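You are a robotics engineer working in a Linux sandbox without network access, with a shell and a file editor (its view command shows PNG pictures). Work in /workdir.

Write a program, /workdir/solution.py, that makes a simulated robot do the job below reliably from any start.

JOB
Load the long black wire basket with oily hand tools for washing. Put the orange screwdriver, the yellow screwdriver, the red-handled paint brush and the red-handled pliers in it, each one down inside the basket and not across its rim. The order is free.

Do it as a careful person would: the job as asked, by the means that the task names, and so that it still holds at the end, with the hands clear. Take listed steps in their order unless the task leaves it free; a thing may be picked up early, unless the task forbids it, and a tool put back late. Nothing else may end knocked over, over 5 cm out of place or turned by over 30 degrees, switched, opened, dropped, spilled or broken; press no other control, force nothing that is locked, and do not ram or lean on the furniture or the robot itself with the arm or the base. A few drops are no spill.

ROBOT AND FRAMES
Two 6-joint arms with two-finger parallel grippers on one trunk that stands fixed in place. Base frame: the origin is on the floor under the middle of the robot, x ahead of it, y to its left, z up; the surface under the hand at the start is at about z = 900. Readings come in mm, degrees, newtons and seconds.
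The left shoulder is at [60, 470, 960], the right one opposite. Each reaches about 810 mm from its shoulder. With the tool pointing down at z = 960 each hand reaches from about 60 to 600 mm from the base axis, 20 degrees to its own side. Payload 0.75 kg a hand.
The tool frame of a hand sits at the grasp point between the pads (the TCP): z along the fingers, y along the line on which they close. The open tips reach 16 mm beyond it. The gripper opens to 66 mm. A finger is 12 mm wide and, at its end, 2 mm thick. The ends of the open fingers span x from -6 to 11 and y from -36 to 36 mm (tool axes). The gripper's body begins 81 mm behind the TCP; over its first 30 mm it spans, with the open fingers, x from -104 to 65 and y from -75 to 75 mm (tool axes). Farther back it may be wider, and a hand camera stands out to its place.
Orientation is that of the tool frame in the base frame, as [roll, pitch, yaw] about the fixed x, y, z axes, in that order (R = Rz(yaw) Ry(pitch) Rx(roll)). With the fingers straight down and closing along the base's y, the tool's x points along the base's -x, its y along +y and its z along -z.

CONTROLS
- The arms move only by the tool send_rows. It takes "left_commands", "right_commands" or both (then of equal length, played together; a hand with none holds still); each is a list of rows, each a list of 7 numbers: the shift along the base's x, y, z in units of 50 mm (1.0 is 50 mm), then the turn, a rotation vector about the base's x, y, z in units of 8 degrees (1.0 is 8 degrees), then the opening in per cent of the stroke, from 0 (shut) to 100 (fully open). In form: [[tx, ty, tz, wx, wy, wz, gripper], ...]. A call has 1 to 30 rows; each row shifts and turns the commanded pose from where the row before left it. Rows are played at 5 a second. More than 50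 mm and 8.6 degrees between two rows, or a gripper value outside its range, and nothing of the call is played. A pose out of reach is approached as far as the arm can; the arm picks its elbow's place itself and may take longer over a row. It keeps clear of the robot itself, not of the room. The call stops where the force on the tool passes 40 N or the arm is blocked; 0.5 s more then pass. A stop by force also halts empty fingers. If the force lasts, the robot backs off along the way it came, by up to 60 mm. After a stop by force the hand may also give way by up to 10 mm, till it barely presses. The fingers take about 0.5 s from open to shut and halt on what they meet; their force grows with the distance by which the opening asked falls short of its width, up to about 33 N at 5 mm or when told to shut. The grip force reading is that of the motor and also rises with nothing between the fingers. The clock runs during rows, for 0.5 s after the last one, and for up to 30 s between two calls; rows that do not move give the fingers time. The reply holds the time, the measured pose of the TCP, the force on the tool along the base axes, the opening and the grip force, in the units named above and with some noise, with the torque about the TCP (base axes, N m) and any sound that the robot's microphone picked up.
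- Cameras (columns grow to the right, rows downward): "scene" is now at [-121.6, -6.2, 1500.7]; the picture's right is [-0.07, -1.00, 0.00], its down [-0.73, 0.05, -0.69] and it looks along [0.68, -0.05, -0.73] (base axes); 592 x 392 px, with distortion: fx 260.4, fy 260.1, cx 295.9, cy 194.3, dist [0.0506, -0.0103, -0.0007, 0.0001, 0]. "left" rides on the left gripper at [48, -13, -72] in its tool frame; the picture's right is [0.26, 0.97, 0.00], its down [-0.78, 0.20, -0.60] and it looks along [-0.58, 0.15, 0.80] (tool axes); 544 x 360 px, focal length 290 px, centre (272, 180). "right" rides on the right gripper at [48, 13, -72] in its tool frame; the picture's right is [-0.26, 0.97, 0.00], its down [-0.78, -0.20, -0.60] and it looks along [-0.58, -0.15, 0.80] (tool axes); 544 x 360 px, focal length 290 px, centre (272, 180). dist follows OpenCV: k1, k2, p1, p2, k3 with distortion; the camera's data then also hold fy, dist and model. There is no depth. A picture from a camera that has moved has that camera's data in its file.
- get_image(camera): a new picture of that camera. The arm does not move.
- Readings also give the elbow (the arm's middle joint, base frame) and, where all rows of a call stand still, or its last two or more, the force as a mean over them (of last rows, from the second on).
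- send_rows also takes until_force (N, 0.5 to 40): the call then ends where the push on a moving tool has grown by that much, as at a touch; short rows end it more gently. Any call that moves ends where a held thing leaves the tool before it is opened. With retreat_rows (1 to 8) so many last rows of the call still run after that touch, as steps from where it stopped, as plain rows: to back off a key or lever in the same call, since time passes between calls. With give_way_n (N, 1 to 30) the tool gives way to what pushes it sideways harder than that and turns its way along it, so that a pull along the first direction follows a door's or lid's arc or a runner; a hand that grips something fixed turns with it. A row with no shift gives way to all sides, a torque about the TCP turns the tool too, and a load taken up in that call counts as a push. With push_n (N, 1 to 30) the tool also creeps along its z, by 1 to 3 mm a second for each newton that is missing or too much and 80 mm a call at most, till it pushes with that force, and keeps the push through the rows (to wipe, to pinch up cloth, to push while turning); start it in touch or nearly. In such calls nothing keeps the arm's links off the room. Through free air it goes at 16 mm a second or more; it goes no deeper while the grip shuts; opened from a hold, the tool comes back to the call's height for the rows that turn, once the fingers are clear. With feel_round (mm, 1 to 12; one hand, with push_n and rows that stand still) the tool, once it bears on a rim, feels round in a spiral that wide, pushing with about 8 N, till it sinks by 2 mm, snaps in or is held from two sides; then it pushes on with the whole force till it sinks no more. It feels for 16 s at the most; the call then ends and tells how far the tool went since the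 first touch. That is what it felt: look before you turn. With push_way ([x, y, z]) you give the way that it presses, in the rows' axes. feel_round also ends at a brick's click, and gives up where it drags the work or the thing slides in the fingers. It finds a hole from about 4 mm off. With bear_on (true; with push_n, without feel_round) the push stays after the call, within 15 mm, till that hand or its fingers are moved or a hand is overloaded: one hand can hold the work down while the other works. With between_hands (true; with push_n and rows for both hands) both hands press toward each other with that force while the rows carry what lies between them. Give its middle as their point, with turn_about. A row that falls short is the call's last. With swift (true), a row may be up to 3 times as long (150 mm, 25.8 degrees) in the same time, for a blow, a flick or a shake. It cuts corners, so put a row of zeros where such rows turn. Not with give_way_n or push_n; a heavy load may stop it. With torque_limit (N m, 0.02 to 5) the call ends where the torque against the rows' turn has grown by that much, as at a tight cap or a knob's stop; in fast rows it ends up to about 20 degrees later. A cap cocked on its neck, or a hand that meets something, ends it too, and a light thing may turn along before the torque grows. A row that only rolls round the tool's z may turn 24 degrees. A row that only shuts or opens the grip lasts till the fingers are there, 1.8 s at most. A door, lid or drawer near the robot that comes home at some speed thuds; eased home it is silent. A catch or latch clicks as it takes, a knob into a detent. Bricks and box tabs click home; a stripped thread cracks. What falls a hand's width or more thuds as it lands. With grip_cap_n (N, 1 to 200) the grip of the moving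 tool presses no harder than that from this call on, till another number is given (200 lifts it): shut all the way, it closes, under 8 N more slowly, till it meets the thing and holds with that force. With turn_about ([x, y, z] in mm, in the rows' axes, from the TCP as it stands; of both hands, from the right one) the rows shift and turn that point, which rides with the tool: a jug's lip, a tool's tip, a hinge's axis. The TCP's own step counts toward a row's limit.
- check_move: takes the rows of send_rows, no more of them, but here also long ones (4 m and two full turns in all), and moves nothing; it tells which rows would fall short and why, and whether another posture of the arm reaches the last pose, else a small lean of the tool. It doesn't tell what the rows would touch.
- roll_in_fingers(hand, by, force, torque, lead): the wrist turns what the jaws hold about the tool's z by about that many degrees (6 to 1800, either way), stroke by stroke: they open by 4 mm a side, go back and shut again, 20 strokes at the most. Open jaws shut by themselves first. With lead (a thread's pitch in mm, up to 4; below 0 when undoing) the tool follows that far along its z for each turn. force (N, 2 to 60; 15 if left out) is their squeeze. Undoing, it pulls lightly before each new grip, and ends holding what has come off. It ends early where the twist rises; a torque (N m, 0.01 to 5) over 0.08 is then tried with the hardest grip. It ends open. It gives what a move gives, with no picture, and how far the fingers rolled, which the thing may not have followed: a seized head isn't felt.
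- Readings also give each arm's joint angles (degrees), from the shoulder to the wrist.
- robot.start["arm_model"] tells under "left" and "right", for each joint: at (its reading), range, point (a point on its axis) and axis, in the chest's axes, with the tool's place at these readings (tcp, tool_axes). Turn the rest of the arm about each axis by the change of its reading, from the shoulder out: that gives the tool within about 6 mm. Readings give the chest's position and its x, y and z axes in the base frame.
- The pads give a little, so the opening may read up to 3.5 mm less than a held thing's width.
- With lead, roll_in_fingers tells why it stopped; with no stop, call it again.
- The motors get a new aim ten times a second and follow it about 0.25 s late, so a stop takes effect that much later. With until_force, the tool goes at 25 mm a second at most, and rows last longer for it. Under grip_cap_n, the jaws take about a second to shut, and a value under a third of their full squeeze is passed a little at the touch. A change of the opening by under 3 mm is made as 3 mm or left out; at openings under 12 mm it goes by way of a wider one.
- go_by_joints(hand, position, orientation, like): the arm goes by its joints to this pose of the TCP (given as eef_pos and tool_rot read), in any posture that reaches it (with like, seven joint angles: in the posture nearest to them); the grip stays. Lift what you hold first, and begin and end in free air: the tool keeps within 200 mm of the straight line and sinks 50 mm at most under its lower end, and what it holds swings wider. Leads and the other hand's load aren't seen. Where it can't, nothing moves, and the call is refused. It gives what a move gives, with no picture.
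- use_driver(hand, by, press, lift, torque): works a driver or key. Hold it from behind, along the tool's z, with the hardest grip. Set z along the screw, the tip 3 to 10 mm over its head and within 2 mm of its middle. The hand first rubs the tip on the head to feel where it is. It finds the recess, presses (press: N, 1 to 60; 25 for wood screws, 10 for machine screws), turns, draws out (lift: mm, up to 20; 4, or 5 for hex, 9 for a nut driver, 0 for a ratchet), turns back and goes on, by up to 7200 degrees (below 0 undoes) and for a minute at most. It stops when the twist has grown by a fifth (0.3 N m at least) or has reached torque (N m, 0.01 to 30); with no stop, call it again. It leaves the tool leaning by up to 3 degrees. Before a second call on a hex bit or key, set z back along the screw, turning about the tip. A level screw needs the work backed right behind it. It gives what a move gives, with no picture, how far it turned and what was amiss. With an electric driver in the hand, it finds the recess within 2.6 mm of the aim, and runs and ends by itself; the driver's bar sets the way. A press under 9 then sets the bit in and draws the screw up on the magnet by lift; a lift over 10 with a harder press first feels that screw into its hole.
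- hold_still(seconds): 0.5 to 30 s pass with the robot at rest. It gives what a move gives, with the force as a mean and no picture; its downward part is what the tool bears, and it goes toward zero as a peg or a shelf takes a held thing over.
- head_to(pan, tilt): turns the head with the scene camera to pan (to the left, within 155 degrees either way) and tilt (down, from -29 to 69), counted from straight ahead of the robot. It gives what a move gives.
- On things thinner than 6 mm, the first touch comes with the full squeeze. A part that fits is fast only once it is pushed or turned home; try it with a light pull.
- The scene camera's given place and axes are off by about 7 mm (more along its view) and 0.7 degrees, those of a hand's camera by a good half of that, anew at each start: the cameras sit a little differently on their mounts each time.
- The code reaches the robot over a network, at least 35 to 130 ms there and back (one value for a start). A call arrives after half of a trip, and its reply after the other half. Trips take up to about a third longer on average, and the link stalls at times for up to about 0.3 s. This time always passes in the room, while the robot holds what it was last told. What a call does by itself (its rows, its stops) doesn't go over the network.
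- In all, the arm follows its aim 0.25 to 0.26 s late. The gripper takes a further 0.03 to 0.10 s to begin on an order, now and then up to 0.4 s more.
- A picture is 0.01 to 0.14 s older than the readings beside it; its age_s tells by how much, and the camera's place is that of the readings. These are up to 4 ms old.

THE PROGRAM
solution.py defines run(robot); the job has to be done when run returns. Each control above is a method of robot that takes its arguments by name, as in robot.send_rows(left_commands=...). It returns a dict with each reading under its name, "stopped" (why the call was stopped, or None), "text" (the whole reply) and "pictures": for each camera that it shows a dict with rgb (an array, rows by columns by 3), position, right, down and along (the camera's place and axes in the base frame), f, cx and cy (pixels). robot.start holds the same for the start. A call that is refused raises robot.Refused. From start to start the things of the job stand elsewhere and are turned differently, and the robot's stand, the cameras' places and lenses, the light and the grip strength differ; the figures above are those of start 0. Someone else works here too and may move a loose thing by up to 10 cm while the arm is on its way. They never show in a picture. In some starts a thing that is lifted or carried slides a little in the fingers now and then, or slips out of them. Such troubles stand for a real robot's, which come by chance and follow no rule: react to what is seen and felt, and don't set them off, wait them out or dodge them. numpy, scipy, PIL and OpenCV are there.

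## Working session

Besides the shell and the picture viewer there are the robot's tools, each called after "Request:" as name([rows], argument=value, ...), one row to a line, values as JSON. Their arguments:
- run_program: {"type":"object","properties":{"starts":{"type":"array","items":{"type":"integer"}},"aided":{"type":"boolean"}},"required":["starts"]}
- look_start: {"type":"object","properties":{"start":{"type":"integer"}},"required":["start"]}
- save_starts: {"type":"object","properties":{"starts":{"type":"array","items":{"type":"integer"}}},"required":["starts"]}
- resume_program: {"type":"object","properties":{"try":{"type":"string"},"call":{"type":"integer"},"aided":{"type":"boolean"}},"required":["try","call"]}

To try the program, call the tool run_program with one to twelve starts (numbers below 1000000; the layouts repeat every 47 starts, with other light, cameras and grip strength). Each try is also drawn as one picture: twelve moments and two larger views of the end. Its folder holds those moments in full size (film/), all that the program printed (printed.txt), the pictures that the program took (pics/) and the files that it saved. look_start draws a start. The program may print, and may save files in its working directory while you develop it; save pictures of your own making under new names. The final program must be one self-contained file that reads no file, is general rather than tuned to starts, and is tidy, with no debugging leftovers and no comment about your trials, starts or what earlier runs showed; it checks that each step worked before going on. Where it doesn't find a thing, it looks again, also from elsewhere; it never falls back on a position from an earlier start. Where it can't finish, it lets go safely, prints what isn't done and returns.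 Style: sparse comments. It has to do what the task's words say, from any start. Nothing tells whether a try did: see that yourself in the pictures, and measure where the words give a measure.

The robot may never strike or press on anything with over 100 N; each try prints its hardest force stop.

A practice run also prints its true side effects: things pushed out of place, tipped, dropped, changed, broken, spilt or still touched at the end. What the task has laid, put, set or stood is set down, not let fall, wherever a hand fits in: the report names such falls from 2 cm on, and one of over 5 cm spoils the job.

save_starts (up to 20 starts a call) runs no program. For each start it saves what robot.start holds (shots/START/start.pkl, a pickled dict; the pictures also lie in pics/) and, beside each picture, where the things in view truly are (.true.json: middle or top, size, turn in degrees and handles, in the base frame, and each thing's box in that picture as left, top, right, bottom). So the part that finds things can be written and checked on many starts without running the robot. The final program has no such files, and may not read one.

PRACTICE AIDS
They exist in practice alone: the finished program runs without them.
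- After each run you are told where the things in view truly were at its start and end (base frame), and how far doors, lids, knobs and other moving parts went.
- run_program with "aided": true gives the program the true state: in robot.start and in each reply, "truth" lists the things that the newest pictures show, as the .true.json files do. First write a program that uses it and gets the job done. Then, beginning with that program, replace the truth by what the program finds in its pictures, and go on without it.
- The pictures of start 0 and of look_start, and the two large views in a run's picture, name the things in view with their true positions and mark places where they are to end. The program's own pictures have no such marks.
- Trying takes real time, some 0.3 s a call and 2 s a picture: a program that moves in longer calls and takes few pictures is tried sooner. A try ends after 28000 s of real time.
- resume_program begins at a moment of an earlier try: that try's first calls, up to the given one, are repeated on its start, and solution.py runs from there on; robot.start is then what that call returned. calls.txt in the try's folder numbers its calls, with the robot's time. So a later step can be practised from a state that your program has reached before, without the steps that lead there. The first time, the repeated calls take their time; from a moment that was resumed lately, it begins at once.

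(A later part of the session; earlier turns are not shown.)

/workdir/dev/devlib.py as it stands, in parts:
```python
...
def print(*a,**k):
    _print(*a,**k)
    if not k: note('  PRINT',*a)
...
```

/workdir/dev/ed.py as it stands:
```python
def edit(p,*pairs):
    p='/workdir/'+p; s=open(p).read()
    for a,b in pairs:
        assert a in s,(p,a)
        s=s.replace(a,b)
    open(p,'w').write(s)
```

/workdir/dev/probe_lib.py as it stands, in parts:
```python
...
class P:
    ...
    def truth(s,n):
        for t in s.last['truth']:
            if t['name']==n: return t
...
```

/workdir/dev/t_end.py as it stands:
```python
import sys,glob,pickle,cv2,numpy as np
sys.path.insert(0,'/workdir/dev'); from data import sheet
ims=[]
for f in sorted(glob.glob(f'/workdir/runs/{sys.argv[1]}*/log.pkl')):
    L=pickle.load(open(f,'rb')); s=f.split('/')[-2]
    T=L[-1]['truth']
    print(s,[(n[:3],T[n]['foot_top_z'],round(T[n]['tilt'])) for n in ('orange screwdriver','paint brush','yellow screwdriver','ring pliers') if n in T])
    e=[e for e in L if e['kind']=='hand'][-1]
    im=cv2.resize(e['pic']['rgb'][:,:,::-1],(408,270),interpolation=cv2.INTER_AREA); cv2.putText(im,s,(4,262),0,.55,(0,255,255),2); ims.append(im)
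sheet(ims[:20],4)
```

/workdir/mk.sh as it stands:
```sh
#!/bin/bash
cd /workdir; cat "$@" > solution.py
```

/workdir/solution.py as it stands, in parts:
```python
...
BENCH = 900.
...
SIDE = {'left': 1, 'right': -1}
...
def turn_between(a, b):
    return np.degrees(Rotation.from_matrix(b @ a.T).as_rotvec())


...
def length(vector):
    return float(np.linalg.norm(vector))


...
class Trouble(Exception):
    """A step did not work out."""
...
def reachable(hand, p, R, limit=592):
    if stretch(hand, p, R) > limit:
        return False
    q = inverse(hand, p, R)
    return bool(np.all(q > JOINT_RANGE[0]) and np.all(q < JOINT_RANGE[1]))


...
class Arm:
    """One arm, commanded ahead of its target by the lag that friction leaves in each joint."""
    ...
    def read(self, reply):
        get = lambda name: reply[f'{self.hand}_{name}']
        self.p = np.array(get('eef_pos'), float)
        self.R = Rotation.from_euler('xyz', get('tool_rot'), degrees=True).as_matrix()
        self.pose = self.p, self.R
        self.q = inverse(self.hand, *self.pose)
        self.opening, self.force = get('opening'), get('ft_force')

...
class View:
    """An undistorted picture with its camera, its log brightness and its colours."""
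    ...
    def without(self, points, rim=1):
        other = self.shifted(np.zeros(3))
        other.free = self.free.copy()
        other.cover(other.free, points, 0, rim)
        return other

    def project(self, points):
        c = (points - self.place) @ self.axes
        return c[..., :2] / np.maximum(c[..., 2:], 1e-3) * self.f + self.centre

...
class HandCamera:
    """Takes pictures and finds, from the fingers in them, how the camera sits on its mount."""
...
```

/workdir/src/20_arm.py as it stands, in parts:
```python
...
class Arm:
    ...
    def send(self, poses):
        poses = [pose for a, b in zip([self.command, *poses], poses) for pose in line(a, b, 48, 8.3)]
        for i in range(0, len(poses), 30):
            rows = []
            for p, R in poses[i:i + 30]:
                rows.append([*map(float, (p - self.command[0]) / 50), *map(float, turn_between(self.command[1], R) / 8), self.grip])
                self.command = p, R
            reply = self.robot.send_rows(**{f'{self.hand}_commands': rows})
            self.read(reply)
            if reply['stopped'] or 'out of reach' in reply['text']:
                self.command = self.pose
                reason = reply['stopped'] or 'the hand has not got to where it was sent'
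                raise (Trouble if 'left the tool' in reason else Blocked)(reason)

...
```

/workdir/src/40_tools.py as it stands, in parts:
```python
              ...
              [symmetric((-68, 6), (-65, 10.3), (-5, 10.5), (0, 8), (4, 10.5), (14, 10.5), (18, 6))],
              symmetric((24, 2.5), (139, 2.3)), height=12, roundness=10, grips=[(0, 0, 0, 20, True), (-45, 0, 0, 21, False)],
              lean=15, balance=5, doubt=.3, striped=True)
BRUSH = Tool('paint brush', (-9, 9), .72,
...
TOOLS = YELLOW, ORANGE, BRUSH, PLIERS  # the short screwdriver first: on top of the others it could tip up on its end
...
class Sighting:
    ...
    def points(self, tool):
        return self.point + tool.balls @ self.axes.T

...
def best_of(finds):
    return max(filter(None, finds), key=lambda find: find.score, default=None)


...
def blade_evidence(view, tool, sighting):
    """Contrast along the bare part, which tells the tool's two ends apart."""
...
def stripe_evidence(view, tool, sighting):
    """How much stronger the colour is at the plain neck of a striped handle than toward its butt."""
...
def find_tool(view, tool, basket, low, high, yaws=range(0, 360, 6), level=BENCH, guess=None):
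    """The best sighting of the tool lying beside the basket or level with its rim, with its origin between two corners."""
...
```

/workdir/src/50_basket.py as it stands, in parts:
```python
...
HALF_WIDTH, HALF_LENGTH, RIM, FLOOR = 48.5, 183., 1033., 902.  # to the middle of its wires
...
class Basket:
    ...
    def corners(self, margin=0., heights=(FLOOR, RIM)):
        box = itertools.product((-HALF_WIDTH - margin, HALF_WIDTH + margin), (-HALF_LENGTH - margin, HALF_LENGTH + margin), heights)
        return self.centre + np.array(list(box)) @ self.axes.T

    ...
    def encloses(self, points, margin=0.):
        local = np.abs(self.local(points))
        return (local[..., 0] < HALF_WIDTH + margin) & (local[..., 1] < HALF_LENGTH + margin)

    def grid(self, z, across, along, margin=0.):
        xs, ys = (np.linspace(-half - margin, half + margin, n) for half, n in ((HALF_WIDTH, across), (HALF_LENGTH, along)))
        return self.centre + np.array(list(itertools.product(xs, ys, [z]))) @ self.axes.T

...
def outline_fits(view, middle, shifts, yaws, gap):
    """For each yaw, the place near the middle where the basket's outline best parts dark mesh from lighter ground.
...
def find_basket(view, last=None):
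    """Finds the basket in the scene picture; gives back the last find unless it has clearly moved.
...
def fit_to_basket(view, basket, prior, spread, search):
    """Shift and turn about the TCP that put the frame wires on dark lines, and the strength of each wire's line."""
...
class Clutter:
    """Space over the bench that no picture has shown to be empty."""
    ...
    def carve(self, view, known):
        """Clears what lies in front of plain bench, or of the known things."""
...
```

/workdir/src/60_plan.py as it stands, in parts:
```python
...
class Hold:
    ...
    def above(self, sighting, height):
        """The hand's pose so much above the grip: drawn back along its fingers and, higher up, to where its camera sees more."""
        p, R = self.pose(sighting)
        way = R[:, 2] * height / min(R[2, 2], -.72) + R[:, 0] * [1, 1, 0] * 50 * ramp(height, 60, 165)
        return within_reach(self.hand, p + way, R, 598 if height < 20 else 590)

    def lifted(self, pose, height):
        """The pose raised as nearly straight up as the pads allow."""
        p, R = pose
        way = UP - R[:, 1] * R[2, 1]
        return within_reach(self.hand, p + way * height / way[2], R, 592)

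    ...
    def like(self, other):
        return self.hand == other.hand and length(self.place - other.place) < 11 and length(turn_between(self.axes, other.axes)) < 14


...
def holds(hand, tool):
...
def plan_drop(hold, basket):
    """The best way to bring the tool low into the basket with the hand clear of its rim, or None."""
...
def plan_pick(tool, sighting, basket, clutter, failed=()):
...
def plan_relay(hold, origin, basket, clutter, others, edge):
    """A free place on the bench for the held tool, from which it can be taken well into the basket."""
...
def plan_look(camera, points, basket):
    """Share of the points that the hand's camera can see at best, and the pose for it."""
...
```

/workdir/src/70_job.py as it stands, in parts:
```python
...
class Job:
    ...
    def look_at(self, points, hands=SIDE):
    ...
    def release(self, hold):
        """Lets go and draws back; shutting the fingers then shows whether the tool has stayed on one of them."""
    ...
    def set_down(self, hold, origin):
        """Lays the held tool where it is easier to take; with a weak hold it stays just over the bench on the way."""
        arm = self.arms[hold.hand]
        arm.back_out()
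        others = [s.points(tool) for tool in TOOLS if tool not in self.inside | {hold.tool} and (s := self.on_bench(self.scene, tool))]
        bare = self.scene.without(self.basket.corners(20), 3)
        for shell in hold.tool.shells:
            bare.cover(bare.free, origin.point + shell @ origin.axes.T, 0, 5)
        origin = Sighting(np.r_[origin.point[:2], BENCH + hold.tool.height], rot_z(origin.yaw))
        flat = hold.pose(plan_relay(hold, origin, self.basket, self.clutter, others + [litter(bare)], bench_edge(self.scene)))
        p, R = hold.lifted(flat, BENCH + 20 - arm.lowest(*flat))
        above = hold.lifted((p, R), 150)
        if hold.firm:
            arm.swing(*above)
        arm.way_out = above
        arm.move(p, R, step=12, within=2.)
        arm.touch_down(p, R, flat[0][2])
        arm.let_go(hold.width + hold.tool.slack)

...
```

```bash
cd /workdir && python3 dev/t_end.py 040 | sed -E 's/\.0//g' && grep -H -E "STOP.*at 4|SHORT" runs/040_*/notes.txt | cut -c1-170; grep -E "BASKET|inspect" runs/040_start166/notes.txt runs/040_start168/notes.txt | cut -c1-150; python3 - <<'EOF'
import sys; sys.path.insert(0,'/workdir/dev'); import common
for s in (166,168): print(s,common.truth(s).get('mesh basket'))
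EOF
```

```text
040_start154 [('ora', [904, 943], 90), ('pai', [901, 926], 7), ('yel', [888, 929], 175), ('rin', [911, 957], 13)]
040_start161 [('ora', [921, 961], 1), ('pai', [890, 962], 126), ('yel', [902, 933], 2), ('rin', [927, 973], 26)]
040_start162 [('ora', [900, 948], 3), ('pai', [901, 956], 10), ('yel', [902, 933], 2), ('rin', [915, 957], 23)]
040_start163 [('ora', [904, 935], 90), ('pai', [898, 946], 33), ('yel', [902, 933], 2), ('rin', [891, 964], 42)]
040_start164 [('ora', [893, 941], 90), ('pai', [900, 947], 8), ('yel', [895, 927], 90), ('rin', [923, 955], 11)]
040_start165 [('ora', [904, 935], 90), ('pai', [898, 946], 8), ('yel', [901, 926], 90), ('rin', [920, 947], 13)]
040_start166 [('ora', [893, 941], 90), ('pai', [920, 943], 2), ('yel', [902, 933], 2), ('rin', [884, 977], 31)]
040_start167 [('ora', [900, 948], 3), ('pai', [899, 934], 14), ('yel', [902, 933], 2), ('rin', [909, 953], 8)]
040_start168 [('ora', [904, 935], 90), ('pai', [898, 949], 9), ('yel', [904, 927], 0), ('rin', [894, 978], 151)]
040_start169 [('ora', [904, 935], 90), ('pai', [891, 966], 78), ('yel', [902, 933], 2), ('rin', [890, 978], 43)]
040_start170 [('ora', [904, 935], 90), ('pai', [899, 958], 12), ('yel', [901, 925], 90), ('rin', [911, 963], 9)]
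040_start171 [('ora', [900, 948], 3), ('pai', [891, 964], 89), ('yel', [902, 933], 2), ('rin', [899, 936], 28)]
runs/040_start161/notes.txt:   STOP call 43 stopped in row 1 (right hand):  at 42 N  [([271.2, -401.2, 922.2], [-1.2, -3.1, -0.4], 258)]
runs/040_start167/notes.txt:   STOP call 130 stopped in row 27 (right hand):  at 40 N  [([416.3, -278.0, 1184.8], [-2.0, 0.0, -2.3], 589)]
runs/040_start166/notes.txt:  3 BASKET B([465.  50.] 2.7 0.68) None
runs/040_start166/notes.txt:  6   15s inspect  B([465.  50.] 2.7 0.68) offset [ 0.   0.  -7.5] contents [0, 0, 0, 0]
runs/040_start166/notes.txt: 10   29s inspect  B([467.  34.] 2.7 0.68) offset [-1.8 15.3 -7.5] contents [0, 0, 0, 0]
runs/040_start166/notes.txt: 92  154s inspect  B([455.  33.] 2.8 0.68) offset [ 6.4 14.5 -7.5] contents [2039, 0, 2, 3]
runs/040_start166/notes.txt:162  250s inspect  B([461.  36.] 2.9 0.68) offset [ 6.4 14.5 -7.5] contents [1799, 4589, 1478, 1532]
runs/040_start166/notes.txt:226  337s inspect  B([456.  33.] 3.0 0.68) offset [ 6.4 14.5 -7.5] contents [1572, 3287, 4028, 4173]
runs/040_start166/notes.txt:298  437s inspect  B([454.  33.] 3.0 0.68) offset [ 6.4 14.5 -7.5] contents [1239, 3131, 7433, 7663]
runs/040_start166/notes.txt:301  440s inspect  B([455.  32.] 2.8 0.68) offset [ 6.4 14.5 -7.5] contents [1228, 3337, 7858, 8113]
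runs/040_start168/notes.txt:  3 BASKET B([495. -40.] 1.3 0.64) [472.0, -46.0, 905.0]
runs/040_start168/notes.txt:  6   15s inspect  B([495. -40.] 1.3 0.64) offset [ 0.   0.  -2.5] contents [0, 0, 0, 0]
runs/040_start168/notes.txt: 10   30s inspect  B([472. -42.] 1.3 0.64) offset [23.3  1.6 -2.5] contents [0, 0, 0, 0]
runs/040_start168/notes.txt: 74  123s inspect  B([473. -48.] 1.2 0.64) offset [21.3  8.  -2.5] contents [1911, 8, 1, 2]
runs/040_start168/notes.txt:156  242s inspect  B([474. -48.] 1.2 0.64) offset [21.3  8.  -2.5] contents [1302, 4136, 1266, 1326]
runs/040_start168/notes.txt:239  370s inspect  B([478. -48.] 1.4 0.64) offset [21.3  8.  -2.5] contents [516, 3687, 6035, 6097]
runs/040_start168/notes.txt:307  470s inspect  B([475. -48.] 1.2 0.64) offset [21.3  8.  -2.5] contents [582, 2873, 8870, 9011]
runs/040_start168/notes.txt:310  473s inspect  B([474. -48.] 1.0 0.64) offset [21.3  8.  -2.5] contents [343, 2854, 8672, 8859]
166 None
168 None
```

```bash
cd /workdir && python3 - <<'EOF'
import sys; sys.path.insert(0,'/workdir/dev')
from ed import edit
edit('src/20_arm.py',
("""            reply = self.robot.send_rows(**{f'{self.hand}_commands': rows})
""","""            try:
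                reply = self.robot.send_rows(**{f'{self.hand}_commands': rows})
            except self.robot.Refused as refusal:
                self.command = start
                raise Trouble(f'a move was refused: {refusal}') from refusal
"""),
("""            rows = []
            for p, R in poses[i:i + 30]:""","""            rows, start = [], self.command
            for p, R in poses[i:i + 30]:"""))
EOF
./mk.sh src/*.py; wc -l solution.py; awk 'length>132{print FILENAME":"FNR": "length}' src/*.py | wc -l;  awk 'length>132{print FILENAME":"FNR":"$0}' src/*.py
```

```text
1479 solution.py
29
src/20_arm.py:27:    edges = ([(-4, y + 2, 16.5), (-24, y + 28, -40), (-24, y + 28, -81), (-20, 75, -81), (27, 75, -81), (32, y + 28, -81), (32, y + 28, -40), (9, y + 2, 16.5)],
src/20_arm.py:157:        return links + [self.p + (points[:, None] + 12 * STAR).reshape(-1, 3) @ self.R.T for points in (hand_points(self.opening), self.load)]
src/40_tools.py:68:PLIERS_GRIP = bent_rod((-36, 19.5, 5.5), (-50, 27, 6), (-65, 34, 6.3), (-80, 38.6, 6.5), (-100, 41.5, 6.5), (-120, 43.7, 6.3), (-138, 45.7, 5.5), (-146, 46.5, 2))
src/40_tools.py:71:              symmetric((40, 3.5), (158, 3.3)), height=17, roundness=15.5, grips=[(-2, 0, 0, 28, True), (-60, 0, 0, 31, False)], lean=30, balance=0)
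src/40_tools.py:77:             [symmetric((-75, 2), (-72, 8.5), (-65, 13.5), (-55, 15.3), (-40, 15.3), (-20, 12.2), (-2, 9.3), (7, 10), (20, 14.7), (35, 20.8), (45, 22.7), (51, 23))],
src/40_tools.py:199:    quarters = [(side * normals[:, 1] > .7) & (half * (points[:, 0] - points[:, 0].mean()) > 0) for side in (-1, 1) for half in (-1, 1)]
src/40_tools.py:203:        X = sighting.point + (points + [0, aside, 0] + np.array([-gap, gap])[:, None, None] * normals) @ (sighting.axes @ rot_z(yaw)).T
src/40_tools.py:221:    return s.seen ** .5 * (s.match - .25) + .5 * blade_evidence(view, tool, s) + 1.2 * stripe_evidence(view, tool, s) - .005 * s.strain
src/50_basket.py:50:    hull = np.array([[-W, -L, FLOOR], [-W, L, FLOOR], [-W, L, RIM], [W, L, RIM + 2], [W, -L, RIM + 2], [-W, -L, RIM], [-W, -L, FLOOR]])
src/50_basket.py:70:    middle, span, heights = (np.array([500, -40, 0]), (220, 300), np.array([-1, 0, 1])) if last is None else (last.centre, (130, 130), np.zeros(1))
src/50_basket.py:75:            basket = best_of(outline_fits(view, basket.centre, (near * step, near * step, heights * 2.5 * step), basket.yaw + near * step / 3, gap))
src/50_basket.py:125:        found.append((table[i, j], view.project(middle + np.outer(span, along) + np.outer(d[j] + slopes[i] * (span - pivot), across))))
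src/50_basket.py:155:        strength, H, g, rest = (sum(np.array([line[k] for line in c])[mixes[:, i]] for i, c in enumerate(choices)) for k in range(4))
src/60_plan.py:40:        return self.hand == other.hand and length(self.place - other.place) < 11 and length(turn_between(self.axes, other.axes)) < 14
src/60_plan.py:62:        effort = (tilt / 9) ** 2 + 3 * max(0, tilt - 22) + (70 * (rank + abs(lean / tool.lean) ** 1.3) if firm else 320 + 2 * abs(lean) + 10 * rank)
src/60_plan.py:70:    if not all(reachable(hold.hand, *pose, 597) for pose in (hold.above(sighting, 45), hold.above(sighting, 165), hold.lifted((p, R), 120))):
src/60_plan.py:75:    body, load = (np.vstack([p + points @ R.T for p, R in path]) for points, path in ((hand_points(hold.width + hold.tool.slack), down + up), (hold.load(), up)))
src/60_plan.py:124:        overrun = np.abs(spots[:, 1:2] + balls[foot, 1] + np.sign(A[1, 0]) * (tool.balls[:, 0] - tool.balls[foot, 0])).max(1) - HALF_LENGTH + 15
src/60_plan.py:125:        cost = (2 * np.maximum(overrun, 0) + z + tool.balance * A[2, 0] - FLOOR + .7 * (z + low[2] - FLOOR) + 2 * np.maximum(0, z + by_wall - RIM + 15)
src/60_plan.py:126:                + .5 * max(0, 18 - margin) ** 2 + np.maximum(0, strain - 560) ** 2 / 25 + 20 * (1 + R[2, 2]) + 4 * np.abs(ways[:, 1]))
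src/60_plan.py:161:    ranges, turns, shares = (range(0, 401, 50), range(0, 360, 30), [1]) if hold.firm else ((40, 75, 110), (-30, 0, 30), (.35, .7, 1))
src/60_plan.py:167:    takers = [(taker, drop.cost) for hand in SIDE for taker in holds(hand, tool) if taker.effort < 7 and (drop := plan_drop(taker, basket))]
src/60_plan.py:194:                seen *= basket.encloses(points + rays * (np.maximum(z - points[:, 2], 0) / rays[..., 2])[..., None]) == basket.encloses(points)
src/70_job.py:67:        _, pose, hand = max(((*plan_look(self.cameras[hand], points, self.basket), hand) for hand in hands), key=lambda option: option[0])
src/70_job.py:115:            rivals = [(other, find_tool(view, other, self.basket, middle - 130, middle + 130)) for other in TOOLS if other is not tool and other.hues == tool.hues]
src/70_job.py:116:            better = [(other, s) for other, s in rivals if s and odds(other, s) > odds(tool, seen) and length(s.middle(other)[:2] - middle) < 75]
src/70_job.py:135:            again = find_tool(self.scene, tool, self.basket, seen.point[:2] - 30, seen.point[:2] + 30, seen.yaw + np.arange(-12, 13, 6), RIM + 3)
src/70_job.py:144:            _, view = self.look_at(np.array([[*(middle + d), BENCH] for d in itertools.product((-70, 0, 70), range(-180, 181, 60))]))
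src/70_job.py:306:        others = [s.points(tool) for tool in TOOLS if tool not in self.inside | {hold.tool} and (s := self.on_bench(self.scene, tool))]
```

```bash
cd /workdir && cp solution.py /tmp/before.py && python3 - <<'EOF'
import glob,re,io,tokenize
# break over-long lines at a bracketed place, aligning with the open bracket
def wrap_line(l,limit=130):
    if len(l)<=132: return [l]
    stack=[];cands=[]
    i=0;q=None
    while i<len(l):
        c=l[i]
        if q:
            if c==q:q=None
        elif c in '\'"': q=c
        elif c in '([{': stack.append(i)
        elif c in ')]}' and stack: stack.pop()
        elif c==' ' and stack and i<=limit:
            rest=l[i+1:]
            kind=0 if rest.startswith('for ') else 1 if rest.startswith('if ') else 2 if l[i-1]==',' else 3 if rest[:2] in('+ ','- ') else None
            if kind is not None and stack[-1]+1+len(rest)<=132: cands.append((len(stack),kind,-i,stack[-1]))
        i+=1
    if not cands: return [l]
    d,k,i,o=min(cands); i=-i
    return [l[:i],' '*(o+1)+l[i+1:]]
for f in sorted(glob.glob('src/*.py')):
    out=[]
    for l in open(f).read().split('\n'):
        w=wrap_line(l)
        if len(l)>132: print('\n'.join(w)+('   <<< LEFT' if len(w)==1 else ''))
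        out+=w
    open(f,'w').write('\n'.join(out))
EOF
./mk.sh src/*.py; python3 -c "
import ast
print(ast.dump(ast.parse(open('/tmp/before.py').read()))==ast.dump(ast.parse(open('solution.py').read())))"
```

```text
    edges = ([(-4, y + 2, 16.5), (-24, y + 28, -40), (-24, y + 28, -81), (-20, 75, -81), (27, 75, -81), (32, y + 28, -81),
              (32, y + 28, -40), (9, y + 2, 16.5)],
        return links + [self.p + (points[:, None] + 12 * STAR).reshape(-1, 3) @ self.R.T
                        for points in (hand_points(self.opening), self.load)]
PLIERS_GRIP = bent_rod((-36, 19.5, 5.5), (-50, 27, 6), (-65, 34, 6.3), (-80, 38.6, 6.5), (-100, 41.5, 6.5), (-120, 43.7, 6.3),
                       (-138, 45.7, 5.5), (-146, 46.5, 2))
              symmetric((40, 3.5), (158, 3.3)), height=17, roundness=15.5, grips=[(-2, 0, 0, 28, True),
                                                                                  (-60, 0, 0, 31, False)], lean=30, balance=0)
             [symmetric((-75, 2), (-72, 8.5), (-65, 13.5), (-55, 15.3), (-40, 15.3), (-20, 12.2), (-2, 9.3), (7, 10), (20, 14.7),
                        (35, 20.8), (45, 22.7), (51, 23))],
    quarters = [(side * normals[:, 1] > .7) & (half * (points[:, 0] - points[:, 0].mean()) > 0) for side in (-1, 1)
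                for half in (-1, 1)]
        X = sighting.point + (points + [0, aside, 0]
                              + np.array([-gap, gap])[:, None, None] * normals) @ (sighting.axes @ rot_z(yaw)).T
    return s.seen ** .5 * (s.match - .25) + .5 * blade_evidence(view, tool, s) + 1.2 * stripe_evidence(view, tool,
                                                                                                       s) - .005 * s.strain
    hull = np.array([[-W, -L, FLOOR], [-W, L, FLOOR], [-W, L, RIM], [W, L, RIM + 2], [W, -L, RIM + 2], [-W, -L, RIM],
                     [-W, -L, FLOOR]])
    middle, span, heights = (np.array([500, -40, 0]), (220, 300),
                             np.array([-1, 0, 1])) if last is None else (last.centre, (130, 130), np.zeros(1))
            basket = best_of(outline_fits(view, basket.centre, (near * step, near * step, heights * 2.5 * step),
                                          basket.yaw + near * step / 3, gap))
        found.append((table[i, j],
                      view.project(middle + np.outer(span, along) + np.outer(d[j] + slopes[i] * (span - pivot), across))))
        strength, H, g, rest = (sum(np.array([line[k] for line in c])[mixes[:, i]] for i, c in enumerate(choices))
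                                for k in range(4))
        return self.hand == other.hand and length(self.place
                                                  - other.place) < 11 and length(turn_between(self.axes, other.axes)) < 14
        effort = (tilt / 9) ** 2 + 3 * max(0, tilt - 22) + (70 * (rank + abs(lean / tool.lean) ** 1.3)
                                                            if firm else 320 + 2 * abs(lean) + 10 * rank)
    if not all(reachable(hold.hand, *pose, 597)
               for pose in (hold.above(sighting, 45), hold.above(sighting, 165), hold.lifted((p, R), 120))):
    body, load = (np.vstack([p + points @ R.T for p, R in path])
                  for points, path in ((hand_points(hold.width + hold.tool.slack), down + up), (hold.load(), up)))
        overrun = np.abs(spots[:, 1:2] + balls[foot, 1]
                         + np.sign(A[1, 0]) * (tool.balls[:, 0] - tool.balls[foot, 0])).max(1) - HALF_LENGTH + 15
        cost = (2 * np.maximum(overrun, 0) + z + tool.balance * A[2, 0] - FLOOR + .7 * (z + low[2] - FLOOR)
                + 2 * np.maximum(0, z + by_wall - RIM + 15)
                + .5 * max(0, 18 - margin) ** 2 + np.maximum(0,
                                                             strain - 560) ** 2 / 25 + 20 * (1 + R[2, 2]) + 4 * np.abs(ways[:, 1]))
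    ranges, turns, shares = (range(0, 401, 50), range(0, 360, 30), [1]) if hold.firm else ((40, 75, 110), (-30, 0, 30),
                                                                                           (.35, .7, 1))
    takers = [(taker, drop.cost) for hand in SIDE
              for taker in holds(hand, tool) if taker.effort < 7 and (drop := plan_drop(taker, basket))]
                seen *= basket.encloses(points + rays * (np.maximum(z - points[:, 2],
                                                                    0) / rays[..., 2])[..., None]) == basket.encloses(points)
        _, pose, hand = max(((*plan_look(self.cameras[hand], points, self.basket), hand) for hand in hands),
                            key=lambda option: option[0])
            rivals = [(other, find_tool(view, other, self.basket, middle - 130, middle + 130))
                      for other in TOOLS if other is not tool and other.hues == tool.hues]
            better = [(other, s) for other, s in rivals
                      if s and odds(other, s) > odds(tool, seen) and length(s.middle(other)[:2] - middle) < 75]
            again = find_tool(self.scene, tool, self.basket, seen.point[:2] - 30, seen.point[:2] + 30,
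                              seen.yaw + np.arange(-12, 13, 6), RIM + 3)
            _, view = self.look_at(np.array([[*(middle + d), BENCH]
                                             for d in itertools.product((-70, 0, 70), range(-180, 181, 60))]))
        others = [s.points(tool)
                  for tool in TOOLS if tool not in self.inside | {hold.tool} and (s := self.on_bench(self.scene, tool))]
True
```

```bash
cd /workdir && python3 - <<'EOF'
import re
def sub(f,pairs):
    s=open(f).read()
    for old,new in pairs:
        pat=r'\s+'.join(map(re.escape,old.split()))
        m=re.findall(pat,s); assert len(m)==1,(f,old,len(m))
        s=re.sub(pat,lambda _:new,s)
    open(f,'w').write(s)
sub('src/40_tools.py',[
("roundness=15.5, grips=[(-2, 0, 0, 28, True), (-60, 0, 0, 31, False)], lean=30, balance=0)","roundness=15.5,\n              grips=[(-2, 0, 0, 28, True), (-60, 0, 0, 31, False)], lean=30, balance=0)"),
("roundness=10, grips=[(0, 0, 0, 20, True), (-45, 0, 0, 21, False)], lean=15,","roundness=10,\n              grips=[(0, 0, 0, 20, True), (-45, 0, 0, 21, False)], lean=15,"),
("> 0) for side in (-1, 1) for half in (-1, 1)]","> 0)\n                for side in (-1, 1) for half in (-1, 1)]"),
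("best = -1 for yaw, aside","sides = points + np.array([-gap, gap])[:, None, None] * normals\n    best = -1\n    for yaw, aside"),
("(points + [0, aside, 0] + np.array([-gap, gap])[:, None, None] * normals)","(sides + [0, aside, 0])"),
("return s.seen ** .5 * (s.match - .25) + .5 * blade_evidence(view, tool, s) + 1.2 * stripe_evidence(view, tool, s) - .005 * s.strain",
 "right_way_round = .5 * blade_evidence(view, tool, s) + 1.2 * stripe_evidence(view, tool, s)\n    return s.seen ** .5 * (s.match - .25) + right_way_round - .005 * s.strain")])
sub('src/50_basket.py',[
("middle, span, heights = (np.array([500, -40, 0]), (220, 300), np.array([-1, 0, 1])) if last is None else (last.centre, (130, 130), np.zeros(1))",
 "if last is None:\n        middle, span, heights = np.array([500, -40, 0]), (220, 300), np.array([-1, 0, 1])\n    else:\n        middle, span, heights = last.centre, (130, 130), np.zeros(1)"),
("basket = best_of(outline_fits(view, basket.centre, (near * step, near * step, heights * 2.5 * step), basket.yaw + near * step / 3, gap))",
 "shifts = near * step, near * step, heights * 2.5 * step\n            basket = best_of(outline_fits(view, basket.centre, shifts, basket.yaw + near * step / 3, gap))"),
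("found.append((table[i, j], view.project(middle + np.outer(span, along) + np.outer(d[j] + slopes[i] * (span - pivot), across))))",
 "aside = d[j] + slopes[i] * (span - pivot)\n        found.append((table[i, j], view.project(middle + np.outer(span, along) + np.outer(aside, across))))")])
sub('src/60_plan.py',[
("return self.hand == other.hand and length(self.place - other.place) < 11 and length(turn_between(self.axes, other.axes)) < 14",
 "shift, turn = length(self.place - other.place), length(turn_between(self.axes, other.axes))\n        return self.hand == other.hand and shift < 11 and turn < 14"),
("effort = (tilt / 9) ** 2 + 3 * max(0, tilt - 22) + (70 * (rank + abs(lean / tool.lean) ** 1.3) if firm else 320 + 2 * abs(lean) + 10 * rank)",
 "effort = 70 * (rank + abs(lean / tool.lean) ** 1.3) if firm else 320 + 2 * abs(lean) + 10 * rank\n        effort += (tilt / 9) ** 2 + 3 * max(0, tilt - 22)"),
("if not all(reachable(hold.hand, *pose, 597) for pose in (hold.above(sighting, 45), hold.above(sighting, 165), hold.lifted((p, R), 120))):",
 "on_the_way = hold.above(sighting, 45), hold.above(sighting, 165), hold.lifted((p, R), 120)\n    if not all(reachable(hold.hand, *pose, 597) for pose in on_the_way):"),
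("overrun = np.abs(spots[:, 1:2] + balls[foot, 1] + np.sign(A[1, 0]) * (tool.balls[:, 0] - tool.balls[foot, 0])).max(1) - HALF_LENGTH + 15",
 "fallen = spots[:, 1:2] + balls[foot, 1] + np.sign(A[1, 0]) * (tool.balls[:, 0] - tool.balls[foot, 0])\n        overrun = np.abs(fallen).max(1) - HALF_LENGTH + 15"),
("cost = (2 * np.maximum(overrun, 0) + z + tool.balance * A[2, 0] - FLOOR + .7 * (z + low[2] - FLOOR) + 2 * np.maximum(0, z + by_wall - RIM + 15) + .5 * max(0, 18 - margin) ** 2 + np.maximum(0, strain - 560) ** 2 / 25 + 20 * (1 + R[2, 2]) + 4 * np.abs(ways[:, 1]))",
 "fall = z + tool.balance * A[2, 0] - FLOOR + .7 * (z + low[2] - FLOOR)\n        snag = 2 * np.maximum(overrun, 0) + 2 * np.maximum(0, z + by_wall - RIM + 15) + .5 * max(0, 18 - margin) ** 2\n        cost = fall + snag + np.maximum(0, strain - 560) ** 2 / 25 + 20 * (1 + R[2, 2]) + 4 * np.abs(ways[:, 1])"),
("ranges, turns, shares = (range(0, 401, 50), range(0, 360, 30), [1]) if hold.firm else ((40, 75, 110), (-30, 0, 30), (.35, .7, 1))",
 "if hold.firm:\n        ranges, turns, shares = range(0, 401, 50), range(0, 360, 30), [1]\n    else:\n        ranges, turns, shares = (40, 75, 110), (-30, 0, 30), (.35, .7, 1)"),
("for hand in SIDE for taker in holds(hand, tool) if taker.effort < 7","for hand in SIDE for taker in holds(hand, tool)\n              if taker.effort < 7"),
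("seen *= basket.encloses(points + rays * (np.maximum(z - points[:, 2], 0) / rays[..., 2])[..., None]) == basket.encloses(points)",
 "passing = points + rays * (np.maximum(z - points[:, 2], 0) / rays[..., 2])[..., None]\n                seen *= basket.encloses(passing) == basket.encloses(points)")])
sub('src/70_job.py',[
("_, pose, hand = max(((*plan_look(self.cameras[hand], points, self.basket), hand) for hand in hands), key=lambda option: option[0])",
 "options = [(*plan_look(self.cameras[hand], points, self.basket), hand) for hand in hands]\n        _, pose, hand = max(options, key=lambda option: option[0])"),
("_, view = self.look_at(np.array([[*(middle + d), BENCH] for d in itertools.product((-70, 0, 70), range(-180, 181, 60))]))",
 "patch = [[*(middle + d), BENCH] for d in itertools.product((-70, 0, 70), range(-180, 181, 60))]\n            _, view = self.look_at(np.array(patch))"),
("others = [s.points(tool) for tool in TOOLS if tool not in self.inside","others = [s.points(tool) for tool in TOOLS\n                  if tool not in self.inside")])
EOF
./mk.sh src/*.py; awk 'length>132{print FILENAME":"FNR": "length}' src/*.py; python3 -m pyflakes solution.py 2>&1 | head -3
cat > /tmp/cmp.py <<'EOF'
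import sys,importlib.util,numpy as np
sys.path.insert(0,'/workdir/dev'); import common
def load(p,n):
    sp=importlib.util.spec_from_file_location(n,p); m=importlib.util.module_from_spec(sp); sys.modules[n]=m; sp.loader.exec_module(m); return m
out=[]
for m in (load('/tmp/before.py','a'),load('/workdir/solution.py','b')):
    class R: start=common.load(5)
    r=[]
    v=m.View(R.start['pictures']['scene']); b=m.find_basket(v); r+=[*b.centre,b.yaw]; b.centre=b.centre*[1,1,0]
    r+=[m.find_basket(v,b).score]
    C=m.Clutter(); cams={h:m.HandCamera(m.Arm(R,h)) for h in m.SIDE}
    S={t:m.find_tool(v.without(b.corners(-4)),t,b,*m.AREA) for t in m.TOOLS}
    C.carve(v,[b.corners(10)]+[s.points(t) for t,s in S.items()])
    for t,s in S.items():
        h=m.plan_pick(t,s,b,C); d=m.plan_drop(h,b); r+=[*s.point,s.score,*h.place,h.effort,d.cost,*d.release[0],h.like(h)]
    r+=[*m.plan_relay(h,s,b,C,[],215).point]
    sh,pose=m.plan_look(cams['right'],b.grid(1000,2,9),b); r+=[sh,*pose[0]]
    r+=[*m.fit_to_basket(cams['right'].first,b,m.SAG,m.HAND_ERROR,30)[0]]
    out.append(np.array(r,float))
print(len(out[0]),np.abs(out[0]-out[1]).max())
EOF
python3 /tmp/cmp.py
```

```text
python3.13: No module named pyflakes
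70 2.220446049250313e-16
```

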